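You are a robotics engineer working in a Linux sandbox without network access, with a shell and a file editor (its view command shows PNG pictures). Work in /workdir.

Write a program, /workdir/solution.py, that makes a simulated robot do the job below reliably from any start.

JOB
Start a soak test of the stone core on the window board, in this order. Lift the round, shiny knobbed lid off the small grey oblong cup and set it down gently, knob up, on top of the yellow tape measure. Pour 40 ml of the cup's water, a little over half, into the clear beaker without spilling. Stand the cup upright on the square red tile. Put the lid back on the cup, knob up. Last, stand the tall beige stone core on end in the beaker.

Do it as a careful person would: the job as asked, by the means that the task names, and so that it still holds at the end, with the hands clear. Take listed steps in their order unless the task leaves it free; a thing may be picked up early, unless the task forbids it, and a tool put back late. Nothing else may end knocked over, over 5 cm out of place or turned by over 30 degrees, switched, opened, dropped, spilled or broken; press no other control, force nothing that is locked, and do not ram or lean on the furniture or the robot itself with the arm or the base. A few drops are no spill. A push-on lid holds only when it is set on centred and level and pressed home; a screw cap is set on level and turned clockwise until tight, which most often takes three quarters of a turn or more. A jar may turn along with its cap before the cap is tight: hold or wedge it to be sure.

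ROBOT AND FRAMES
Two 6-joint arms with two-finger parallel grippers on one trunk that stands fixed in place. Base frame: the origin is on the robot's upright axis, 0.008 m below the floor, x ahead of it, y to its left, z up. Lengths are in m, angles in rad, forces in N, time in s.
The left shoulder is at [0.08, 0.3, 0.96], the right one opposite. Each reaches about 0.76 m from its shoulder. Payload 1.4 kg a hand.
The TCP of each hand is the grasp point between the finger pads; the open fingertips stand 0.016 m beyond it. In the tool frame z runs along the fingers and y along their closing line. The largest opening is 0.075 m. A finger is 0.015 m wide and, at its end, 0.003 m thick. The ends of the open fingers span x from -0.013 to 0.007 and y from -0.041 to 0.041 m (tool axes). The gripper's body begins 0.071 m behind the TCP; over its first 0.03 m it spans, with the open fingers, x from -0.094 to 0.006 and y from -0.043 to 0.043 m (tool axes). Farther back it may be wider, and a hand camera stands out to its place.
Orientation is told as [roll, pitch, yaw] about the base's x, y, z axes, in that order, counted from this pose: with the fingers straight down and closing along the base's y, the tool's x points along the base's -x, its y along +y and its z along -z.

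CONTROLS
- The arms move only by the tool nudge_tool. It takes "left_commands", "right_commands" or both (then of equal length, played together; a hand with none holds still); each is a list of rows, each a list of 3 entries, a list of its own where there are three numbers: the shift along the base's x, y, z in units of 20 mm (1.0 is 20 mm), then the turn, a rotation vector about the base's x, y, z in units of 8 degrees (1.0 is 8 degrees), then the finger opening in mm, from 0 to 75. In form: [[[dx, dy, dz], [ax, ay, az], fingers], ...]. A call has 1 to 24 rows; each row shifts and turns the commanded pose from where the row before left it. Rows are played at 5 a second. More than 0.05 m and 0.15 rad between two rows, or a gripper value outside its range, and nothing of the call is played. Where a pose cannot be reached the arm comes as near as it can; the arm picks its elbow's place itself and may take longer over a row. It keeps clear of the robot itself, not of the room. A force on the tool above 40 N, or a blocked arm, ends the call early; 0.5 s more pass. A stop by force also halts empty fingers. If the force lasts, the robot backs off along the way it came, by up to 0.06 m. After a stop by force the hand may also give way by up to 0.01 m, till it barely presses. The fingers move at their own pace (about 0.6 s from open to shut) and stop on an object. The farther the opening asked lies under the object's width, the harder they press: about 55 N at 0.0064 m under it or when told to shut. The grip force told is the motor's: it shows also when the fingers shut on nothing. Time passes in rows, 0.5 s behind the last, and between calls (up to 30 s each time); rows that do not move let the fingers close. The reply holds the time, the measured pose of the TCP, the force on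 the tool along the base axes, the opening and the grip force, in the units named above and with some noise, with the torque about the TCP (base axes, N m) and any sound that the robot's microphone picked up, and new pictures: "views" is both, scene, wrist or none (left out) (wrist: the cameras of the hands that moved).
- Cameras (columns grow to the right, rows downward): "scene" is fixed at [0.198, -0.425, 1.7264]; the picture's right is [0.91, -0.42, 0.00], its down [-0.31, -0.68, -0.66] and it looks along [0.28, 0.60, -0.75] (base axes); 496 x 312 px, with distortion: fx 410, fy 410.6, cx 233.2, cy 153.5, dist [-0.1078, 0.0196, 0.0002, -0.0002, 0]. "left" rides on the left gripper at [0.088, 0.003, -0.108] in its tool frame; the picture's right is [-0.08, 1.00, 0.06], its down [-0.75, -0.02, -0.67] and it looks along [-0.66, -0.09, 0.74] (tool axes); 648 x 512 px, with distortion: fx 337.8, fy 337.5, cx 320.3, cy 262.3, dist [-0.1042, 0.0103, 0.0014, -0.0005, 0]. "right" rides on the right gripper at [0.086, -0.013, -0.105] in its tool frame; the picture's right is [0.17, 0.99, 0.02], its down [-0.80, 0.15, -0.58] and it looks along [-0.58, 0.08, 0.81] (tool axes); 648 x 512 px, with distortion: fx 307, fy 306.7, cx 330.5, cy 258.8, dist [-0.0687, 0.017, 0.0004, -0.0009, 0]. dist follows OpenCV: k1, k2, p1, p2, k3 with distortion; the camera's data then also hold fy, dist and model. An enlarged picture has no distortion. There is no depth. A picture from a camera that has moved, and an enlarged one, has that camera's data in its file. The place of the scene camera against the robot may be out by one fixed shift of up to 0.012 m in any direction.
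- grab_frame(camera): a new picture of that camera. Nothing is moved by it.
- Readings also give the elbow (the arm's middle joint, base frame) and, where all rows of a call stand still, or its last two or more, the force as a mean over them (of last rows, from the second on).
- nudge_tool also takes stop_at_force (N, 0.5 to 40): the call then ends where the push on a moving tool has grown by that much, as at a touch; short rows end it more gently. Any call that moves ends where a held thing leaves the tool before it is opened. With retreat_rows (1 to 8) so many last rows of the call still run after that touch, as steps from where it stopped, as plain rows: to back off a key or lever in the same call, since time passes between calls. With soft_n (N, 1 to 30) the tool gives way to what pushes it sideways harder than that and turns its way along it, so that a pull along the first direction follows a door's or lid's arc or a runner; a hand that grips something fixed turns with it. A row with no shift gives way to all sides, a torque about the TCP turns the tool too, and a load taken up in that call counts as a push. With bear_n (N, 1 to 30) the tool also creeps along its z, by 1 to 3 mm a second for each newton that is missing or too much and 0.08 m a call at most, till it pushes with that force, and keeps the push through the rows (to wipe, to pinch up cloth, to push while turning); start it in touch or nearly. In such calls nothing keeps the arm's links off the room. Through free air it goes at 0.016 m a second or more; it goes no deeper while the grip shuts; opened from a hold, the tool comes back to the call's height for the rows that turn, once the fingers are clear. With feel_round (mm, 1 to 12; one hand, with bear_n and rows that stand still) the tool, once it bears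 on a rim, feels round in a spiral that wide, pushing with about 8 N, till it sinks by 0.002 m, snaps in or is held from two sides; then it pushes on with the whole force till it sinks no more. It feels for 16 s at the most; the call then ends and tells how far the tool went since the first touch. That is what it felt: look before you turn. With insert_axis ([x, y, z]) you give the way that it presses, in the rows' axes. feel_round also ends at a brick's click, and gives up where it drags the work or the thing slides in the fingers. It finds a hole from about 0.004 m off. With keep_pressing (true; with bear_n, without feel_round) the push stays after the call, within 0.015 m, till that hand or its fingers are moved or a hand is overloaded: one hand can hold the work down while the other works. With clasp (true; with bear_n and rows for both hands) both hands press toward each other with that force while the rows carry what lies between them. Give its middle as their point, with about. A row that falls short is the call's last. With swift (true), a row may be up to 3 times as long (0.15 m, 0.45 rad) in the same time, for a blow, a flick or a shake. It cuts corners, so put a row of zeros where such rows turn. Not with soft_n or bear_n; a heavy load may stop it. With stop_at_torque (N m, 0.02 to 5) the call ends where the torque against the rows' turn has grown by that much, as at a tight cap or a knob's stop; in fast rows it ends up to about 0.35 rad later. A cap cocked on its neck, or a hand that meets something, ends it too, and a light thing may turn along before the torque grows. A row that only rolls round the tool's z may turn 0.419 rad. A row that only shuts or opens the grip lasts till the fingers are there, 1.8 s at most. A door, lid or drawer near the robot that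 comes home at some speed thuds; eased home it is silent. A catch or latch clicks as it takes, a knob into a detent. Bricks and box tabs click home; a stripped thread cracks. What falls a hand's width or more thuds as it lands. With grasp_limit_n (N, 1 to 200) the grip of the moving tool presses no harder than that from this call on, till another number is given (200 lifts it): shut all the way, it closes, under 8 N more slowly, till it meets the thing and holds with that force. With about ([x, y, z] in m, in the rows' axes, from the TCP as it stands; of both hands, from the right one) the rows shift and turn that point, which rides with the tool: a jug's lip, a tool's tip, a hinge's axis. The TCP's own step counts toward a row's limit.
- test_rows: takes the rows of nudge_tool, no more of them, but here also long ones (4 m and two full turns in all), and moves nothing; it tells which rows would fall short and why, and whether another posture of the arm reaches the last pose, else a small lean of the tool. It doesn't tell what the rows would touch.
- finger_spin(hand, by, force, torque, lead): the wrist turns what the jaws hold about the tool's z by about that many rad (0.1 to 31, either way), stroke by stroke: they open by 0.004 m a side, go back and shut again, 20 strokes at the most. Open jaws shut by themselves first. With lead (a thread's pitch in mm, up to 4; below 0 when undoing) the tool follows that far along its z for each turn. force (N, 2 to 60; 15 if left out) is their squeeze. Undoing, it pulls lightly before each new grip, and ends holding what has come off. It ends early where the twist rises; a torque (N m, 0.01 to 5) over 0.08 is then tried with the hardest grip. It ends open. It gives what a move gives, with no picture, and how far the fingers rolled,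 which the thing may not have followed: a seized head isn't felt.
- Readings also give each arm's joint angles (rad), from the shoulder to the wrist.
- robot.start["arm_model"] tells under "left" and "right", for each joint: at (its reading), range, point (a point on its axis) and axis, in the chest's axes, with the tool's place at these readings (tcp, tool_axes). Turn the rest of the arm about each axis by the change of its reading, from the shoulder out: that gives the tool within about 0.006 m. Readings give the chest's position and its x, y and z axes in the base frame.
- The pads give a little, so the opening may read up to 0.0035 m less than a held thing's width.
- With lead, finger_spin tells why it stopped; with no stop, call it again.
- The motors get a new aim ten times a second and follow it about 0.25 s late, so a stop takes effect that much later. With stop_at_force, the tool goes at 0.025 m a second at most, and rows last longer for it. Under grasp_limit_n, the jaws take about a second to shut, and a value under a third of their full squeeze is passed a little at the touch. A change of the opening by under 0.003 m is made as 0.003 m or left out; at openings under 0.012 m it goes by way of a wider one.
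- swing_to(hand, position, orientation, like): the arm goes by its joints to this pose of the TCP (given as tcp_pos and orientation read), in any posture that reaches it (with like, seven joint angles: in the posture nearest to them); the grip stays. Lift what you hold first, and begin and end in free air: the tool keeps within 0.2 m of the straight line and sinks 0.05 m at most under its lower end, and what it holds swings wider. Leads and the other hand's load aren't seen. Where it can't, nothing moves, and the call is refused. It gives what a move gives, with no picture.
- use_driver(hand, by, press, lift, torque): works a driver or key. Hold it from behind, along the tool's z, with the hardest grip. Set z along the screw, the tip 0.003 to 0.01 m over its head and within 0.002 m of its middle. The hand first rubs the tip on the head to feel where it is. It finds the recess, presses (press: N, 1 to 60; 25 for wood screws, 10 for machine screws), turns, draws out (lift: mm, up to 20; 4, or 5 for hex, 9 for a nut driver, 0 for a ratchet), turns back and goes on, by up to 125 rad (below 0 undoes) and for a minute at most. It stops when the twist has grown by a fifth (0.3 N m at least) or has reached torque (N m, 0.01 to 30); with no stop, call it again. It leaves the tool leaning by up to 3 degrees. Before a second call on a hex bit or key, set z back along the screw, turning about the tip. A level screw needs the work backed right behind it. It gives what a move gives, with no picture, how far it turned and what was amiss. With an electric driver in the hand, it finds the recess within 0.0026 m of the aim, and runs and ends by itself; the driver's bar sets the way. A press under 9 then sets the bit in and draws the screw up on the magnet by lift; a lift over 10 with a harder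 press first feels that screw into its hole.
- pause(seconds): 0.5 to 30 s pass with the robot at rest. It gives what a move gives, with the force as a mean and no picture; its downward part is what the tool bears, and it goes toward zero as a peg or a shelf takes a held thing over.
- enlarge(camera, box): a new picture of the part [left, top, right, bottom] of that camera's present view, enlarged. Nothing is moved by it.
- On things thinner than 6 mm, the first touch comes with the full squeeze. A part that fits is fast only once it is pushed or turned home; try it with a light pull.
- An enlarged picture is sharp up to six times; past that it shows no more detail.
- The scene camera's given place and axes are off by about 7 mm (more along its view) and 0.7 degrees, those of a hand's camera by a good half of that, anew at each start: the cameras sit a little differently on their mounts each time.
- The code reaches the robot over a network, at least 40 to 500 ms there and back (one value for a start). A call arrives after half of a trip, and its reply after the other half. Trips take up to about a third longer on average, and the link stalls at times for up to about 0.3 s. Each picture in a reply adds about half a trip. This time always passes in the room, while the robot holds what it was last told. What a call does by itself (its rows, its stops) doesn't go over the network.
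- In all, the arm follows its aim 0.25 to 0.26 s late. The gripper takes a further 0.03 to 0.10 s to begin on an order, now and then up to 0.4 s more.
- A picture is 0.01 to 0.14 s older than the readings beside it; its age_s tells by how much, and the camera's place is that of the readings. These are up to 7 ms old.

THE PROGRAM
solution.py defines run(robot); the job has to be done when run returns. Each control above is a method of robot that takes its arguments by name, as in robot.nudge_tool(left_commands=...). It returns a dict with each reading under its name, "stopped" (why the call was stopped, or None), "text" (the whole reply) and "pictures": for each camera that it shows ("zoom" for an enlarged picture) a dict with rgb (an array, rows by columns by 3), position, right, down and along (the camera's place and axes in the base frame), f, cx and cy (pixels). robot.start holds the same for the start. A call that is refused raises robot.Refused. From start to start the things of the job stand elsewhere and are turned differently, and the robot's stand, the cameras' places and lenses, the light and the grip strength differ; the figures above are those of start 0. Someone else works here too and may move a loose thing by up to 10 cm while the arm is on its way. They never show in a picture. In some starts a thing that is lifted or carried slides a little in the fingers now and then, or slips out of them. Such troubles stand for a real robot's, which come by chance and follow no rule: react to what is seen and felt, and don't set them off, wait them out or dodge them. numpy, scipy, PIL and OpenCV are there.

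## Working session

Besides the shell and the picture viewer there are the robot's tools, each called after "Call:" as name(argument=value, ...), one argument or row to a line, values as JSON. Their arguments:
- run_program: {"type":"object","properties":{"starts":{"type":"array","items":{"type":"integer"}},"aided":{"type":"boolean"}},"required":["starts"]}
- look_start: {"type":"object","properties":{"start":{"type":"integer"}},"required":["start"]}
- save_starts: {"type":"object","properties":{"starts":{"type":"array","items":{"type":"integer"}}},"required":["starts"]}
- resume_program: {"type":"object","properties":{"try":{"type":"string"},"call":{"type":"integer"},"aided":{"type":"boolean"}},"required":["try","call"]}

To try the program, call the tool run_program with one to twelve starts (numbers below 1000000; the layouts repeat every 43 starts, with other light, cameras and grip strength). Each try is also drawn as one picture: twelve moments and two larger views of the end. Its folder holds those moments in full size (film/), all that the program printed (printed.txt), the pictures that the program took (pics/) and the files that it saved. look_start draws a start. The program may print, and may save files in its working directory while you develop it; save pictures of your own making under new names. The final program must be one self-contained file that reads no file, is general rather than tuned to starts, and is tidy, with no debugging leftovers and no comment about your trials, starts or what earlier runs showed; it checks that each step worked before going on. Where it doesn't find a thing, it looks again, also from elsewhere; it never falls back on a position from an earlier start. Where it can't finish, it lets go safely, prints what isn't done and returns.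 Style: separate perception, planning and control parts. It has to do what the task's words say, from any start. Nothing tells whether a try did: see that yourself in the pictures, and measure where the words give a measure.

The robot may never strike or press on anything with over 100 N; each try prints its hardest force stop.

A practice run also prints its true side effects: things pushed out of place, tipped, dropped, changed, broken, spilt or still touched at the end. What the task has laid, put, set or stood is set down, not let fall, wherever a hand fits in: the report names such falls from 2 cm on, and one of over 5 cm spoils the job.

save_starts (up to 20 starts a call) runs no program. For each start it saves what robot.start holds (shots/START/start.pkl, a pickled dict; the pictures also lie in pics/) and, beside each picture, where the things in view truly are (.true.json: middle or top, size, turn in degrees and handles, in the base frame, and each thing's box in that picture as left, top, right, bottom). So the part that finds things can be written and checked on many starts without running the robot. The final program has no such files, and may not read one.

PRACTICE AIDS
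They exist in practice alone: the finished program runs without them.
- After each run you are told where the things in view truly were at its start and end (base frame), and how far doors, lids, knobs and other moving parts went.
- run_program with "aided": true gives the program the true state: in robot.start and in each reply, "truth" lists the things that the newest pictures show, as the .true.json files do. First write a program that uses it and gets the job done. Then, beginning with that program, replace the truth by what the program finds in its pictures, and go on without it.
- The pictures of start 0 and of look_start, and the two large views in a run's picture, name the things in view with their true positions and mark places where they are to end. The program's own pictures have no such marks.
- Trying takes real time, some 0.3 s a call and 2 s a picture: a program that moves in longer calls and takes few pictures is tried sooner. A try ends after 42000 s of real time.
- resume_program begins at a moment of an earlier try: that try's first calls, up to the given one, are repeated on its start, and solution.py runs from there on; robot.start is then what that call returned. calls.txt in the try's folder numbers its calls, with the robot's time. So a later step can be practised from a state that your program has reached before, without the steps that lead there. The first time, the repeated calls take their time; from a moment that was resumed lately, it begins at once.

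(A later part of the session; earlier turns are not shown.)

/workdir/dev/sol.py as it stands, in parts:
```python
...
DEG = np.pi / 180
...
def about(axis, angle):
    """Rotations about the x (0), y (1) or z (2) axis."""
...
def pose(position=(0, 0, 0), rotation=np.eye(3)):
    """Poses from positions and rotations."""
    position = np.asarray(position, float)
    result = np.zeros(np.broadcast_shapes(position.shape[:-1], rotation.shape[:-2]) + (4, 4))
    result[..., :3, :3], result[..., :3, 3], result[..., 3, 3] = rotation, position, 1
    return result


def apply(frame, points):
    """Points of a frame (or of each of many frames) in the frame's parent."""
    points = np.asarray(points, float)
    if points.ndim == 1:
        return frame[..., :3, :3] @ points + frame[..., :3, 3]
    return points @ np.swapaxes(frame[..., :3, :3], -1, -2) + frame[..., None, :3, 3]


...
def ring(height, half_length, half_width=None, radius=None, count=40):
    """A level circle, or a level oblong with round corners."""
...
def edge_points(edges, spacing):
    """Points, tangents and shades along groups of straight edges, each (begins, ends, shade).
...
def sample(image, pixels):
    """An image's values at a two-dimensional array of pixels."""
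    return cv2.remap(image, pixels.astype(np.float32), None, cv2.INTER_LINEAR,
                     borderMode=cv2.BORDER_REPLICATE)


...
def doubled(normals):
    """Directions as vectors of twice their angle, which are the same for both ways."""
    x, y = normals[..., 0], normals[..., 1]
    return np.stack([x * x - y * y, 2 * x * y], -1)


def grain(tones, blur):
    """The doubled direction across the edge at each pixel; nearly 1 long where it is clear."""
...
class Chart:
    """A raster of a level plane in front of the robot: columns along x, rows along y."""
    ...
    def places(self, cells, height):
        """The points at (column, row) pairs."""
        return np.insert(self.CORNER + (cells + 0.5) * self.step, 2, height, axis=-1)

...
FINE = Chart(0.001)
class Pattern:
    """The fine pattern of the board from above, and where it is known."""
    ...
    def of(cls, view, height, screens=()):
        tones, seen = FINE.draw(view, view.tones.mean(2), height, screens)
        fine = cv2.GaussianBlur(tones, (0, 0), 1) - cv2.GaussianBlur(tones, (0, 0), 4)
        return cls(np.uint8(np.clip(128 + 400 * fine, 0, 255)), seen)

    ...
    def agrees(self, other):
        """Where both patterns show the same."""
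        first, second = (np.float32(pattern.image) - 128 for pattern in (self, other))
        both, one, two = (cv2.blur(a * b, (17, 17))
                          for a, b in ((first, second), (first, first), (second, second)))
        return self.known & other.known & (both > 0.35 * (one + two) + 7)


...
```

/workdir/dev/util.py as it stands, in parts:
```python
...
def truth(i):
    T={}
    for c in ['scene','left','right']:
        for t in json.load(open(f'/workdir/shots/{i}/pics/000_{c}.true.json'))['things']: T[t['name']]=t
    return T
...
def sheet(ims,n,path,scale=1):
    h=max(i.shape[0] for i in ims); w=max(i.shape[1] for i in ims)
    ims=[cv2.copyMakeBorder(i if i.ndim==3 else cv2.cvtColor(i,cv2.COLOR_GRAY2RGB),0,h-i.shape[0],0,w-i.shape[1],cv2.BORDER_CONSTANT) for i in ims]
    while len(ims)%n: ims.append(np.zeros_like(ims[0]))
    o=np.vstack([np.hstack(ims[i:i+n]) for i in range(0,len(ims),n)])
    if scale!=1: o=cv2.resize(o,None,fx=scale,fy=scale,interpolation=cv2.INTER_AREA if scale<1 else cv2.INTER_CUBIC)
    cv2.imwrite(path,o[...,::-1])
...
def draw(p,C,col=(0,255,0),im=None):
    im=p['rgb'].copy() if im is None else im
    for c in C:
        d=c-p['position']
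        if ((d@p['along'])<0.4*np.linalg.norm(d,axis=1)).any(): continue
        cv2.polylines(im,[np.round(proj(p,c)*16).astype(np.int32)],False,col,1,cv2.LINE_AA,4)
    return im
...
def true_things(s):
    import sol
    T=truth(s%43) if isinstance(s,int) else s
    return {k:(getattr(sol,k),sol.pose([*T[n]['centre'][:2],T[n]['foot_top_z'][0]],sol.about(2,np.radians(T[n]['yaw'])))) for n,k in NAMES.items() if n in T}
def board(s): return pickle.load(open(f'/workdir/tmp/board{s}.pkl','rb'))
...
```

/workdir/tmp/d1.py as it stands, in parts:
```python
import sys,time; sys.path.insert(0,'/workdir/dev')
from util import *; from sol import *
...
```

View /workdir/tmp/a.png

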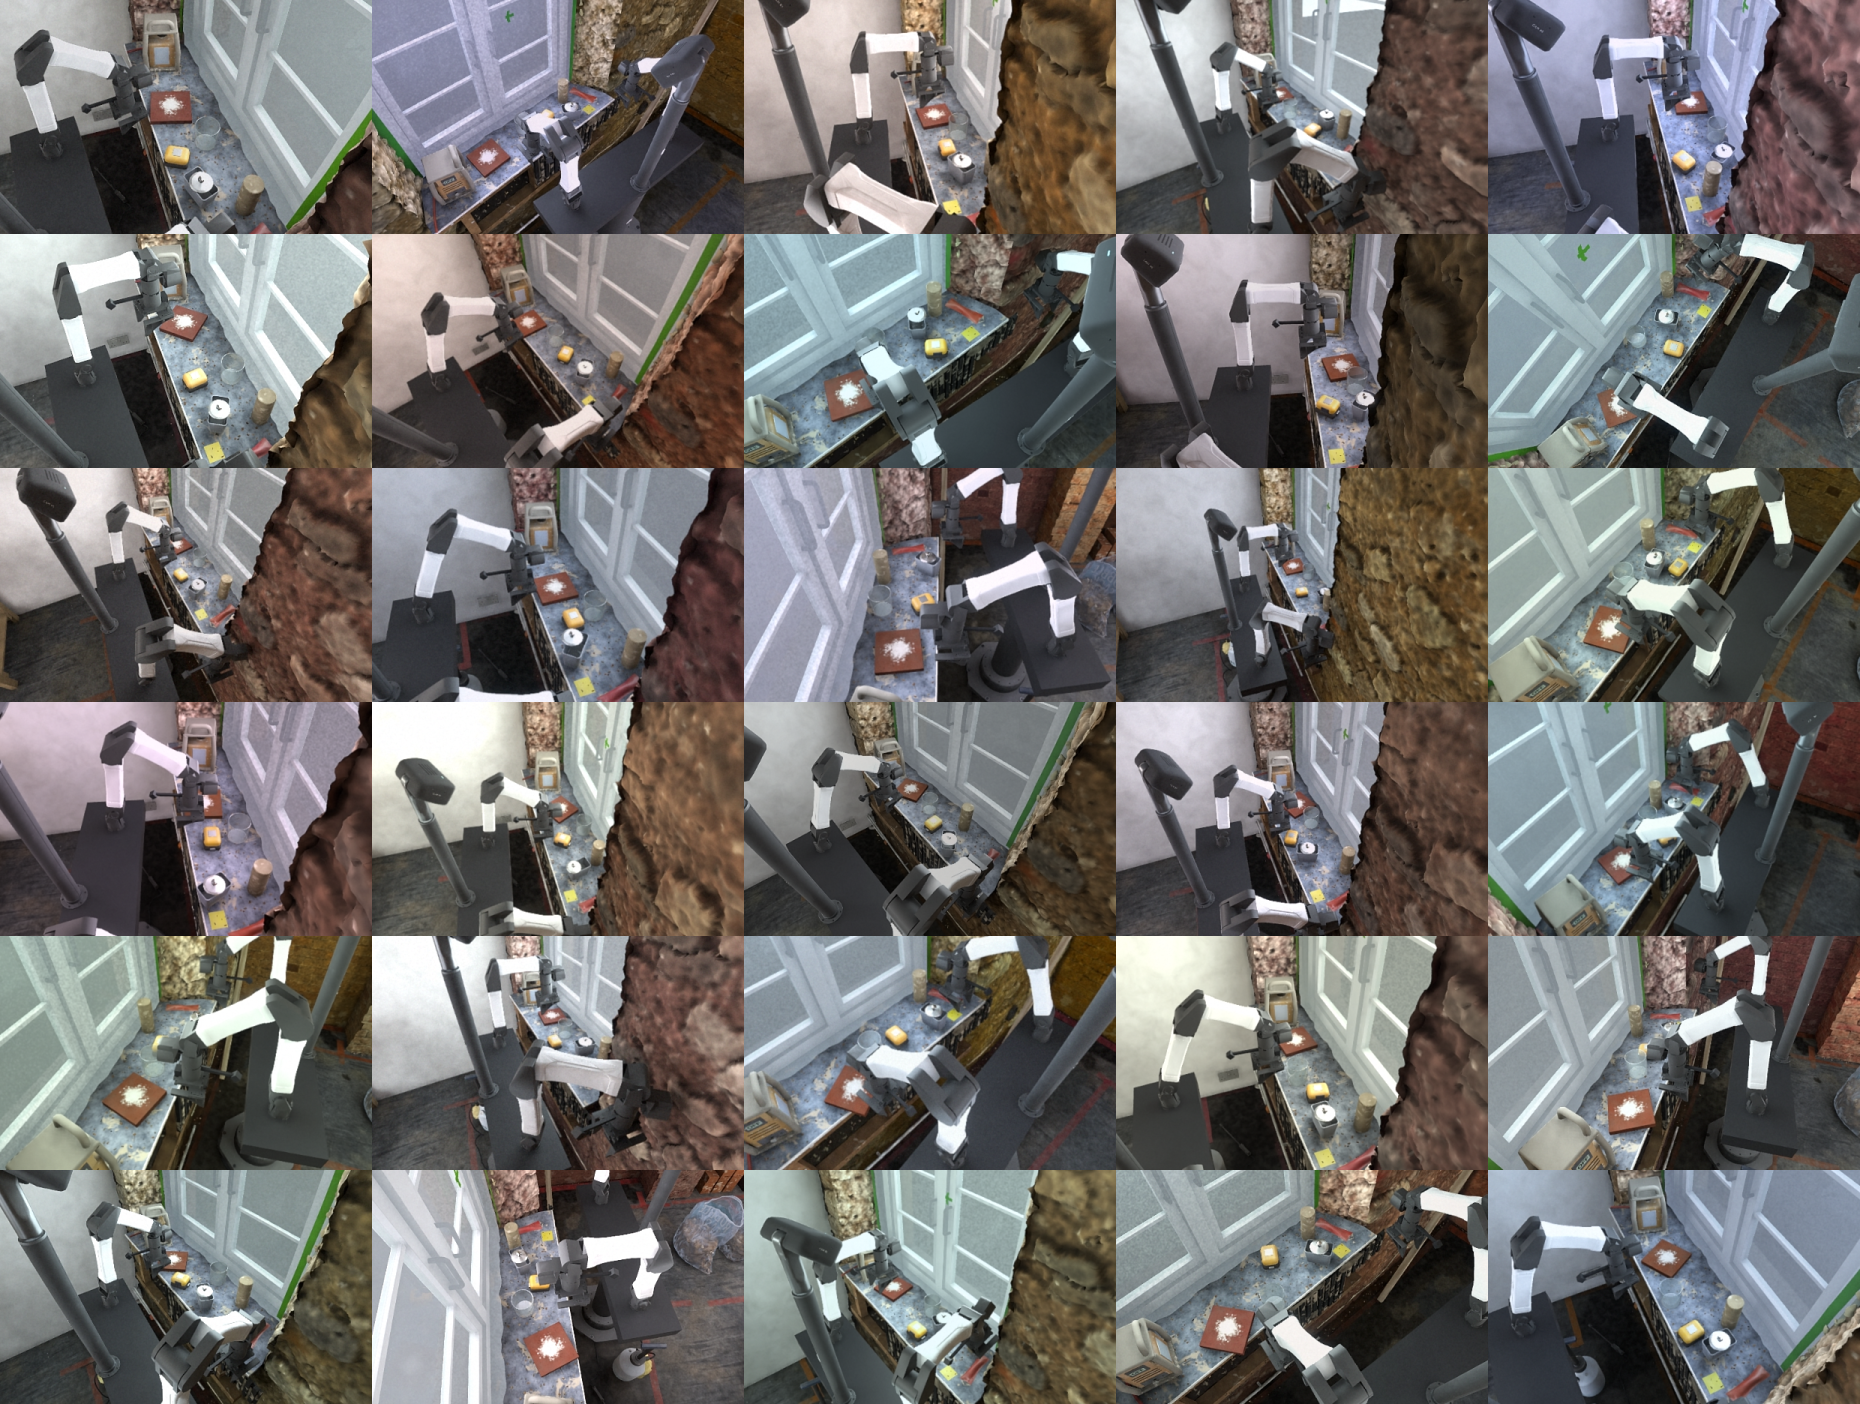

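```bash
cd /workdir
cat > tmp/d2.py <<'E'
import sys,time; sys.path.insert(0,'/workdir/dev')
from util import *; from sol import *
cv2.setNumThreads(1)
C=Chart(.002)
def overhead(views,height):
    total,count=0,.5
    for v in views:
        tones,seen=C.draw(v,v.tones,height)
        seen=cv2.erode(np.float32(seen),None,iterations=1)[...,None]
        total=total+np.dstack([grain(tones,.8),tones])*seen; count=count+seen
    return total/count
MARKS={'BEAKER':[(90,39),(3,36.5)],'CUP':[(75,48.7,28.7,10)],'LID':[(77,34)],'CORE':[(144,27.5)],'TILE':[(20,75,75,1)],'TAPE':[(53.5,14.5,14.5,1)]}
def template(mark,yaw):
    r=ring(*np.divide(mark,1000))@about(2,yaw).T; p,t,_=edge_points([(r,np.roll(r,-1,0),0)],.0005)
    h=int(norm(r[:,:2],axis=1).max()/C.step)+3; K=np.zeros((2*h+1,2*h+1,2),np.float32)
    c=np.round(p[:,:2]/C.step).astype(int)+h; np.add.at(K,(c[:,1],c[:,0]),-doubled(t)/len(p))
    return cv2.GaussianBlur(K,(0,0),.6)
for s in map(int,sys.argv[1:]):
    V,B=board(s); T=true_things(s); ims=[]; t0=time.process_time(); out=[]
    for k,marks in MARKS.items():
        yaws=np.arange(0,180,6)*DEG if len(marks[0])>2 else [0]
        S=0
        for m in marks:
            O=overhead(V,B.height+m[0]/1000); G=np.ascontiguousarray(O[...,:2])
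            S=S+np.array([sum(cv2.filter2D(G[...,c],-1,K[...,c],borderType=0) for c in (0,1)) for K in (template(m,y) for y in yaws)])/len(marks)
        M=S.max(0); ims.append(np.uint8(np.clip(M*400,0,255))[::-1,::-1].transpose(1,0).copy()); ims.append(np.uint8(np.clip(norm(G,axis=2)*300,0,255))[::-1,::-1].transpose(1,0).copy())
        X=C.places(np.dstack(np.meshgrid(*map(np.arange,C.size))),0); near=norm(X[...,:2]-T[k][1][:2,3],axis=2)<.025
        out.append('%s %.2f/%.2f'%(k,M[near].max(),M[~near].max()))
    print(s,'%.1fs'%(time.process_time()-t0),*out)
sheet(ims,2,'tmp/a.png',1)
E
OMP_NUM_THREADS=1 python3 tmp/d2.py 0 2 6 11 13 19 23 27 29 31
```

```text
0 2.3s BEAKER 0.57/0.22 CUP 0.46/0.38 LID 0.52/0.32 CORE 0.53/0.28 TILE 0.77/0.41 TAPE 0.67/0.31
2 2.2s BEAKER 0.49/0.26 CUP 0.53/0.36 LID 0.64/0.29 CORE 0.60/0.25 TILE 0.74/0.40 TAPE 0.69/0.25
6 2.2s BEAKER 0.50/0.23 CUP 0.39/0.40 LID 0.62/0.43 CORE 0.43/0.25 TILE 0.73/0.38 TAPE 0.58/0.34
11 2.2s BEAKER 0.31/0.23 CUP 0.39/0.37 LID 0.59/0.36 CORE 0.37/0.26 TILE 0.69/0.54 TAPE 0.47/0.29
13 2.2s BEAKER 0.54/0.26 CUP 0.47/0.41 LID 0.66/0.28 CORE 0.55/0.28 TILE 0.76/0.43 TAPE 0.69/0.26
19 2.2s BEAKER 0.59/0.34 CUP 0.42/0.43 LID 0.53/0.34 CORE 0.54/0.36 TILE 0.71/0.53 TAPE 0.65/0.32
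23 2.2s BEAKER 0.53/0.24 CUP 0.43/0.40 LID 0.59/0.33 CORE 0.52/0.25 TILE 0.71/0.52 TAPE 0.62/0.32
27 2.2s BEAKER 0.56/0.21 CUP 0.50/0.39 LID 0.67/0.29 CORE 0.49/0.27 TILE 0.70/0.50 TAPE 0.69/0.33
29 2.1s BEAKER 0.50/0.22 CUP 0.36/0.39 LID 0.52/0.34 CORE 0.60/0.24 TILE 0.72/0.53 TAPE 0.61/0.31
31 2.1s BEAKER 0.60/0.22 CUP 0.40/0.44 LID 0.65/0.39 CORE 0.64/0.26 TILE 0.75/0.51 TAPE 0.65/0.26
```

View /workdir/tmp/a.png

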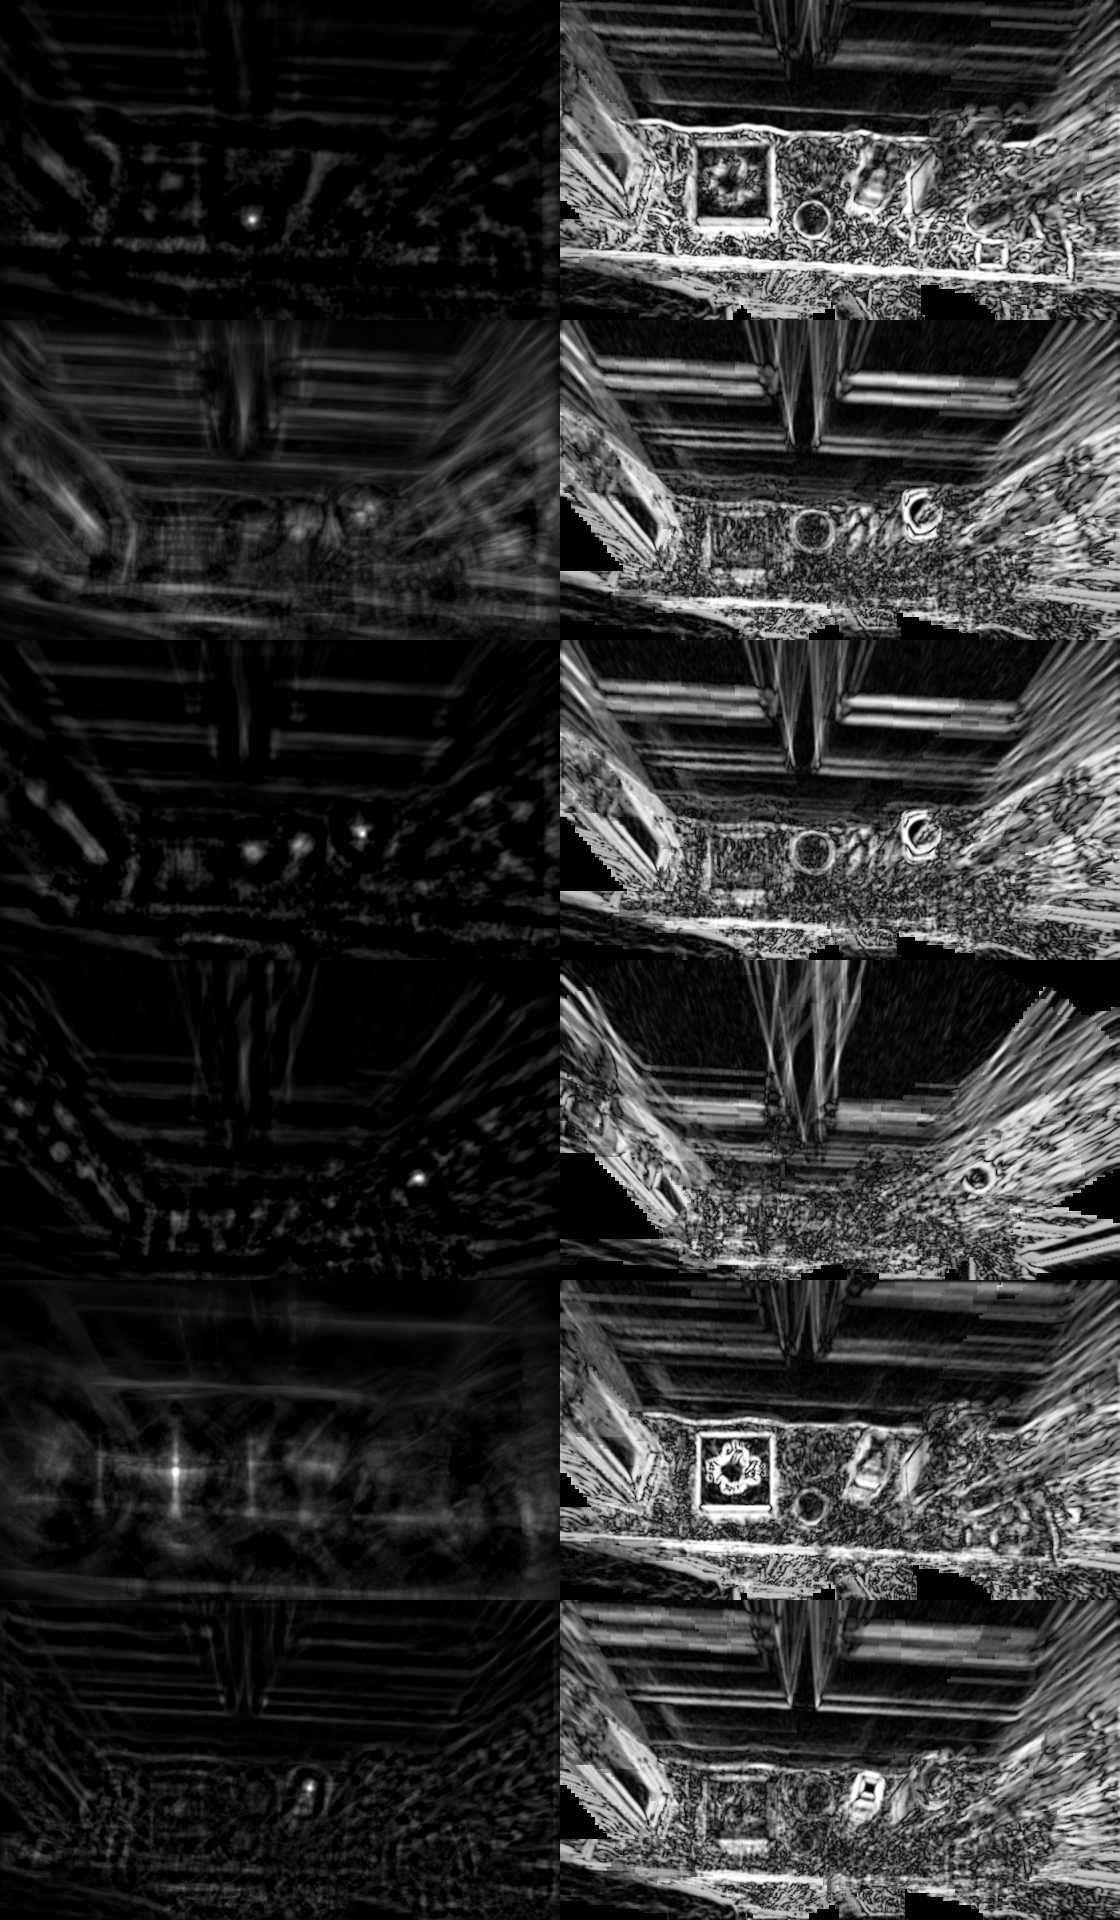

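```bash
cd /workdir && cat > tmp/d3.py <<'E'
import sys,time; sys.path.insert(0,'/workdir/dev')
from util import *; from sol import *
cv2.setNumThreads(1)
C=Chart(.002); ims=[]
for s in map(int,sys.argv[1:]):
    V,B=board(s); D=[C.draw(v,v.rgb,B.height) for v in V]
    A=np.array([np.where(m[...,None],i,np.nan) for i,m in D],np.float32); im=np.uint8(np.nan_to_num(np.nanmean(A,0)))
    k=cv2.resize(np.uint8(B.pattern.known),C.size,interpolation=cv2.INTER_NEAREST); e=k-cv2.erode(k,None); im[e>0]=(0,255,0)
    ims.append(im[::-1,::-1].transpose(1,0,2).copy())
sheet(ims,3,'tmp/a.png',1)
E
OMP_NUM_THREADS=1 python3 -W ignore tmp/d3.py 0 2 6 11 13 19 23 27 29 31
```

```text
(no output)
```

View /workdir/tmp/a.png

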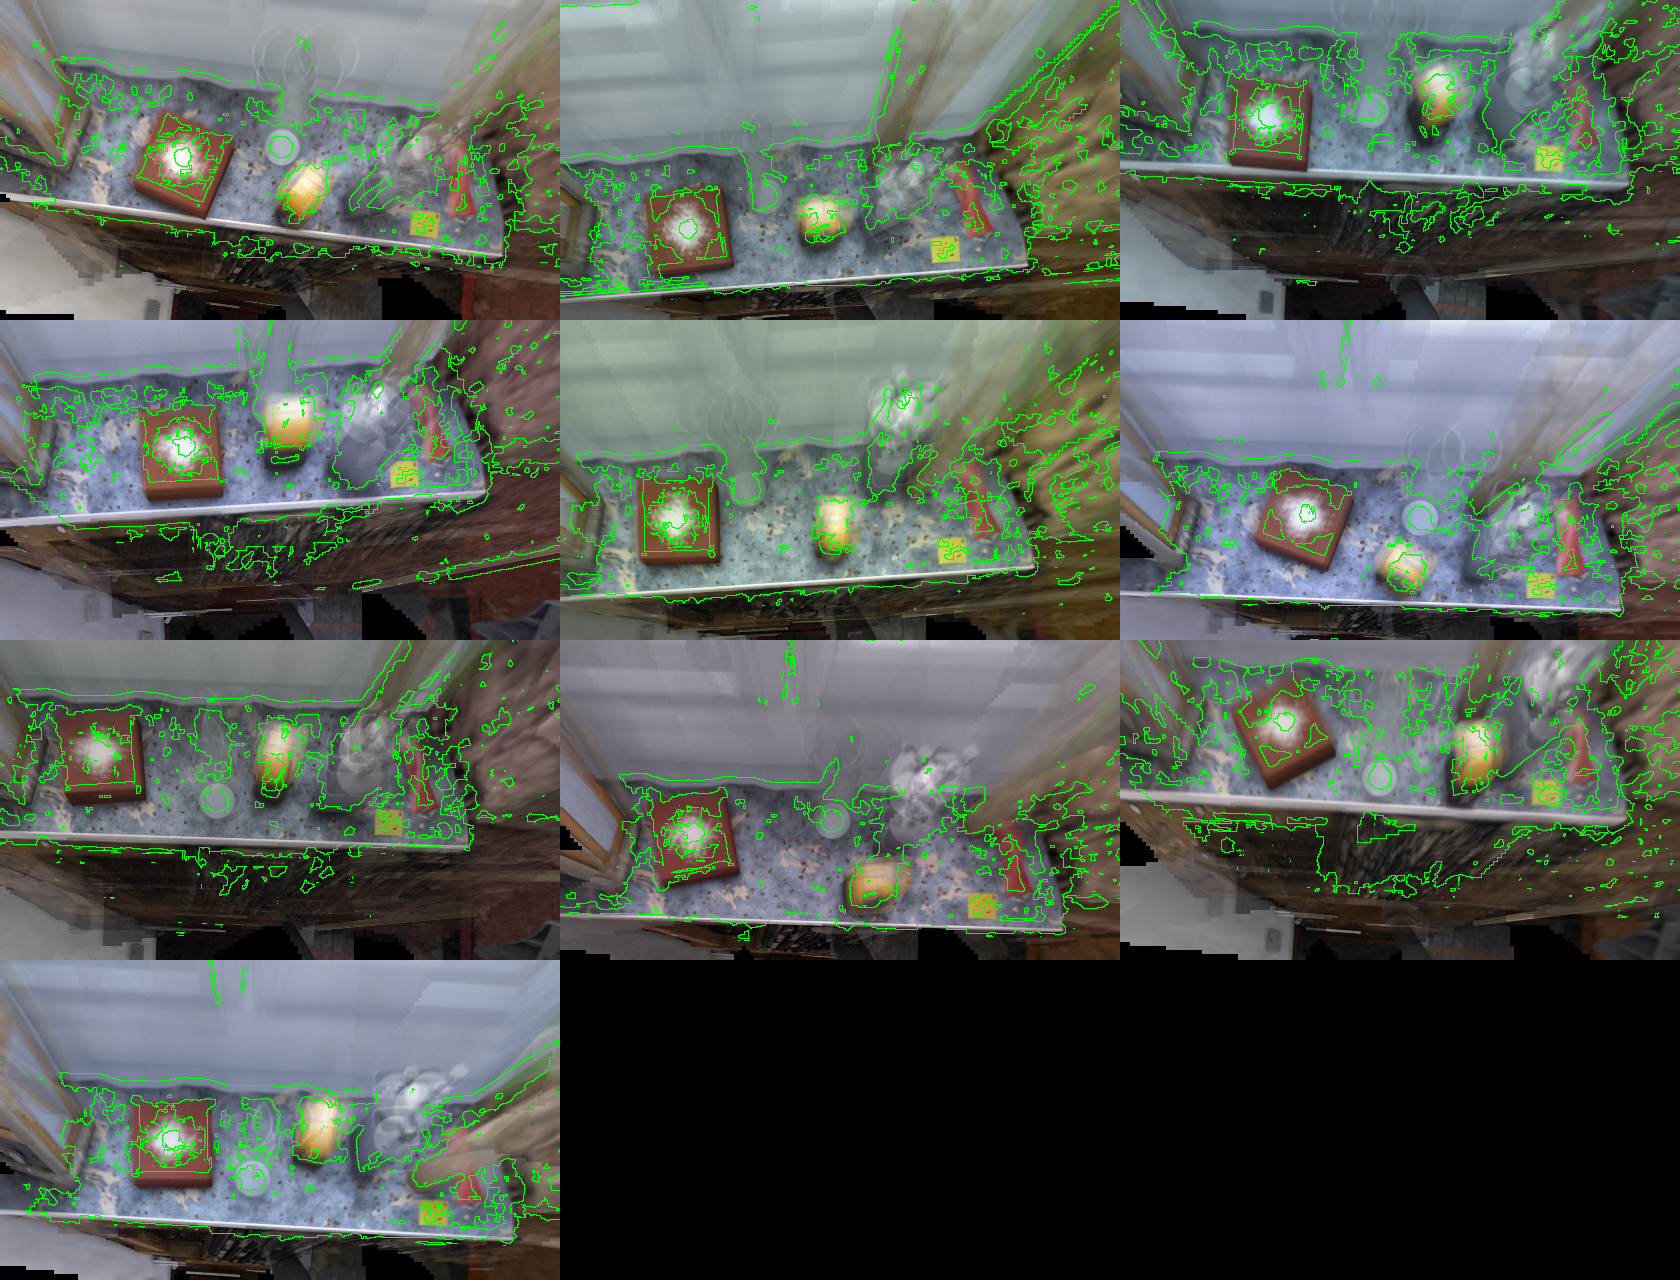

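```bash
cd /workdir && cat > tmp/d4.py <<'E'
import sys,time; sys.path.insert(0,'/workdir/dev')
from util import *; from sol import *
cv2.setNumThreads(1); np.set_printoptions(precision=3,suppress=True,linewidth=200)
C=Chart(.002); ims=[]
def overhead(views,height):
    total,count=0,.5
    for v in views:
        tones,seen=C.draw(v,v.tones,height)
        seen=cv2.erode(np.float32(seen),None,iterations=1)[...,None]
        total=total+grain(tones,.8)*seen; count=count+seen
    return total/count
def cells(c,P): return (P[...,:2]-c.CORNER)/c.step-.5
acc={h:0 for h in (0,.03,.06,.1,.15,.22)}
for s in map(int,sys.argv[1:]):
    V,B=board(s); G=overhead(V,B.height); best=(0,)
    xs,ys=np.arange(.2,.85,.002),np.arange(-.5,.6,.004); P=np.dstack([*np.meshgrid(xs,ys),np.zeros((len(ys),len(xs)))])
    for yaw in np.arange(-14,14,.3)*DEG:
        S=sample(G,cells(C,P@about(2,yaw).T))@doubled(about(2,yaw)[:,0]); p=S[(ys>-.1)&(ys<.5)].mean(0)
        q=np.convolve(p,np.ones(3)/3,'same')
        if q.max()>best[0]: best=(q.max(),yaw,q.argmax(),S,p)
    sc,yaw,i,S,p=best; q=np.convolve(p,np.ones(7)/7,'same'); j=i+50+q[i+50:].argmax(); e=np.cumsum(S[:,i-1:i+2].mean(1)-.6).argmin()
    F=pose(about(2,yaw)@[xs[i],ys[e],B.height],about(2,yaw)); T=truth(s)
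    print(s,'%.2f yaw %.1f front %.3f depth %.3f (%.2f) end %.3f'%(sc,yaw/DEG,xs[i],xs[j]-xs[i],q[j],ys[e]),*[apply(inv(F),T[n]['centre'])[:2] for n in ('laser level','lifted quarry tile','test beaker','gauging cup','stone core') if n in T])
    gx,gy=np.arange(.45,-.15,-.002),np.arange(1.1,-.15,-.002); Q=np.dstack([*np.meshgrid(gx,gy,indexing='ij'),np.zeros((len(gx),len(gy)))])
    for h in acc:
        Ps=[Pattern.of(v,B.height+h) for v in V]; A=sum(np.float32(a.agrees(b)) for a,b in combinations(Ps,2))/(3+sum(np.float32(a.known&b.known) for a,b in combinations(Ps,2)))
        acc[h]=acc[h]+sample(A,cells(FINE,apply(F,Q)))
for h,a in acc.items():
    im=cv2.cvtColor(np.uint8(np.clip(a*70,0,255)),cv2.COLOR_GRAY2RGB); im[25::50,::4]=(255,0,0); im[::4,::50]=(255,0,0); im[225,::2]=im[::2,550]=(0,255,0); ims.append(im)
sheet(ims,2,'tmp/a.png',1)
E
OMP_NUM_THREADS=1 python3 -W ignore tmp/d4.py 0 2 6 11 13 19 23 27 29 31
```

```text
0 0.81 yaw -6.8 front 0.380 depth 0.278 (0.42) end -0.292 [0.132 0.93 ] [0.086 0.65 ] [0.153 0.465] [0.066 0.289] [0.177 0.209]
2 0.80 yaw 4.0 front 0.306 depth 0.268 (0.36) end -0.288 [0.127 0.934] [0.107 0.668] [0.17  0.517] [0.112 0.292] [0.227 0.282]
6 0.84 yaw -1.7 front 0.498 depth 0.280 (0.43) end -0.324 [0.139 0.913] [0.073 0.7  ] [0.119 0.506] [0.097 0.262] [0.209 0.193]
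11 0.82 yaw 3.7 front 0.486 depth 0.282 (0.46) end -0.340 [0.153 0.935] [0.11  0.606] [0.202 0.429] [0.068 0.278] [0.228 0.199]
13 0.87 yaw 4.0 front 0.344 depth 0.272 (0.30) end -0.300 [0.135 0.926] [0.127 0.693] [0.189 0.559] [0.201 0.304] [0.182 0.226]
19 0.84 yaw -2.0 front 0.288 depth 0.270 (0.37) end -0.320 [0.144 0.937] [0.164 0.645] [0.185 0.419] [0.115 0.299] [0.22  0.299]
23 0.83 yaw -0.8 front 0.450 depth 0.278 (0.40) end -0.256 [0.157 0.915] [0.157 0.715] [0.086 0.494] [0.091 0.257] [0.214 0.212]
27 0.73 yaw -1.7 front 0.288 depth 0.268 (0.32) end -0.324 [0.144 0.928] [0.158 0.734] [0.209 0.467] [0.183 0.353] [0.216 0.188]
29 0.83 yaw -2.6 front 0.508 depth 0.282 (0.32) end -0.308 [0.145 0.924] [0.127 0.681] [0.058 0.492] [0.113 0.247] [0.202 0.317]
31 0.84 yaw -2.9 front 0.318 depth 0.270 (0.44) end -0.336 [0.149 0.919] [0.151 0.675] [0.098 0.518] [0.156 0.301] [0.114 0.184]
```

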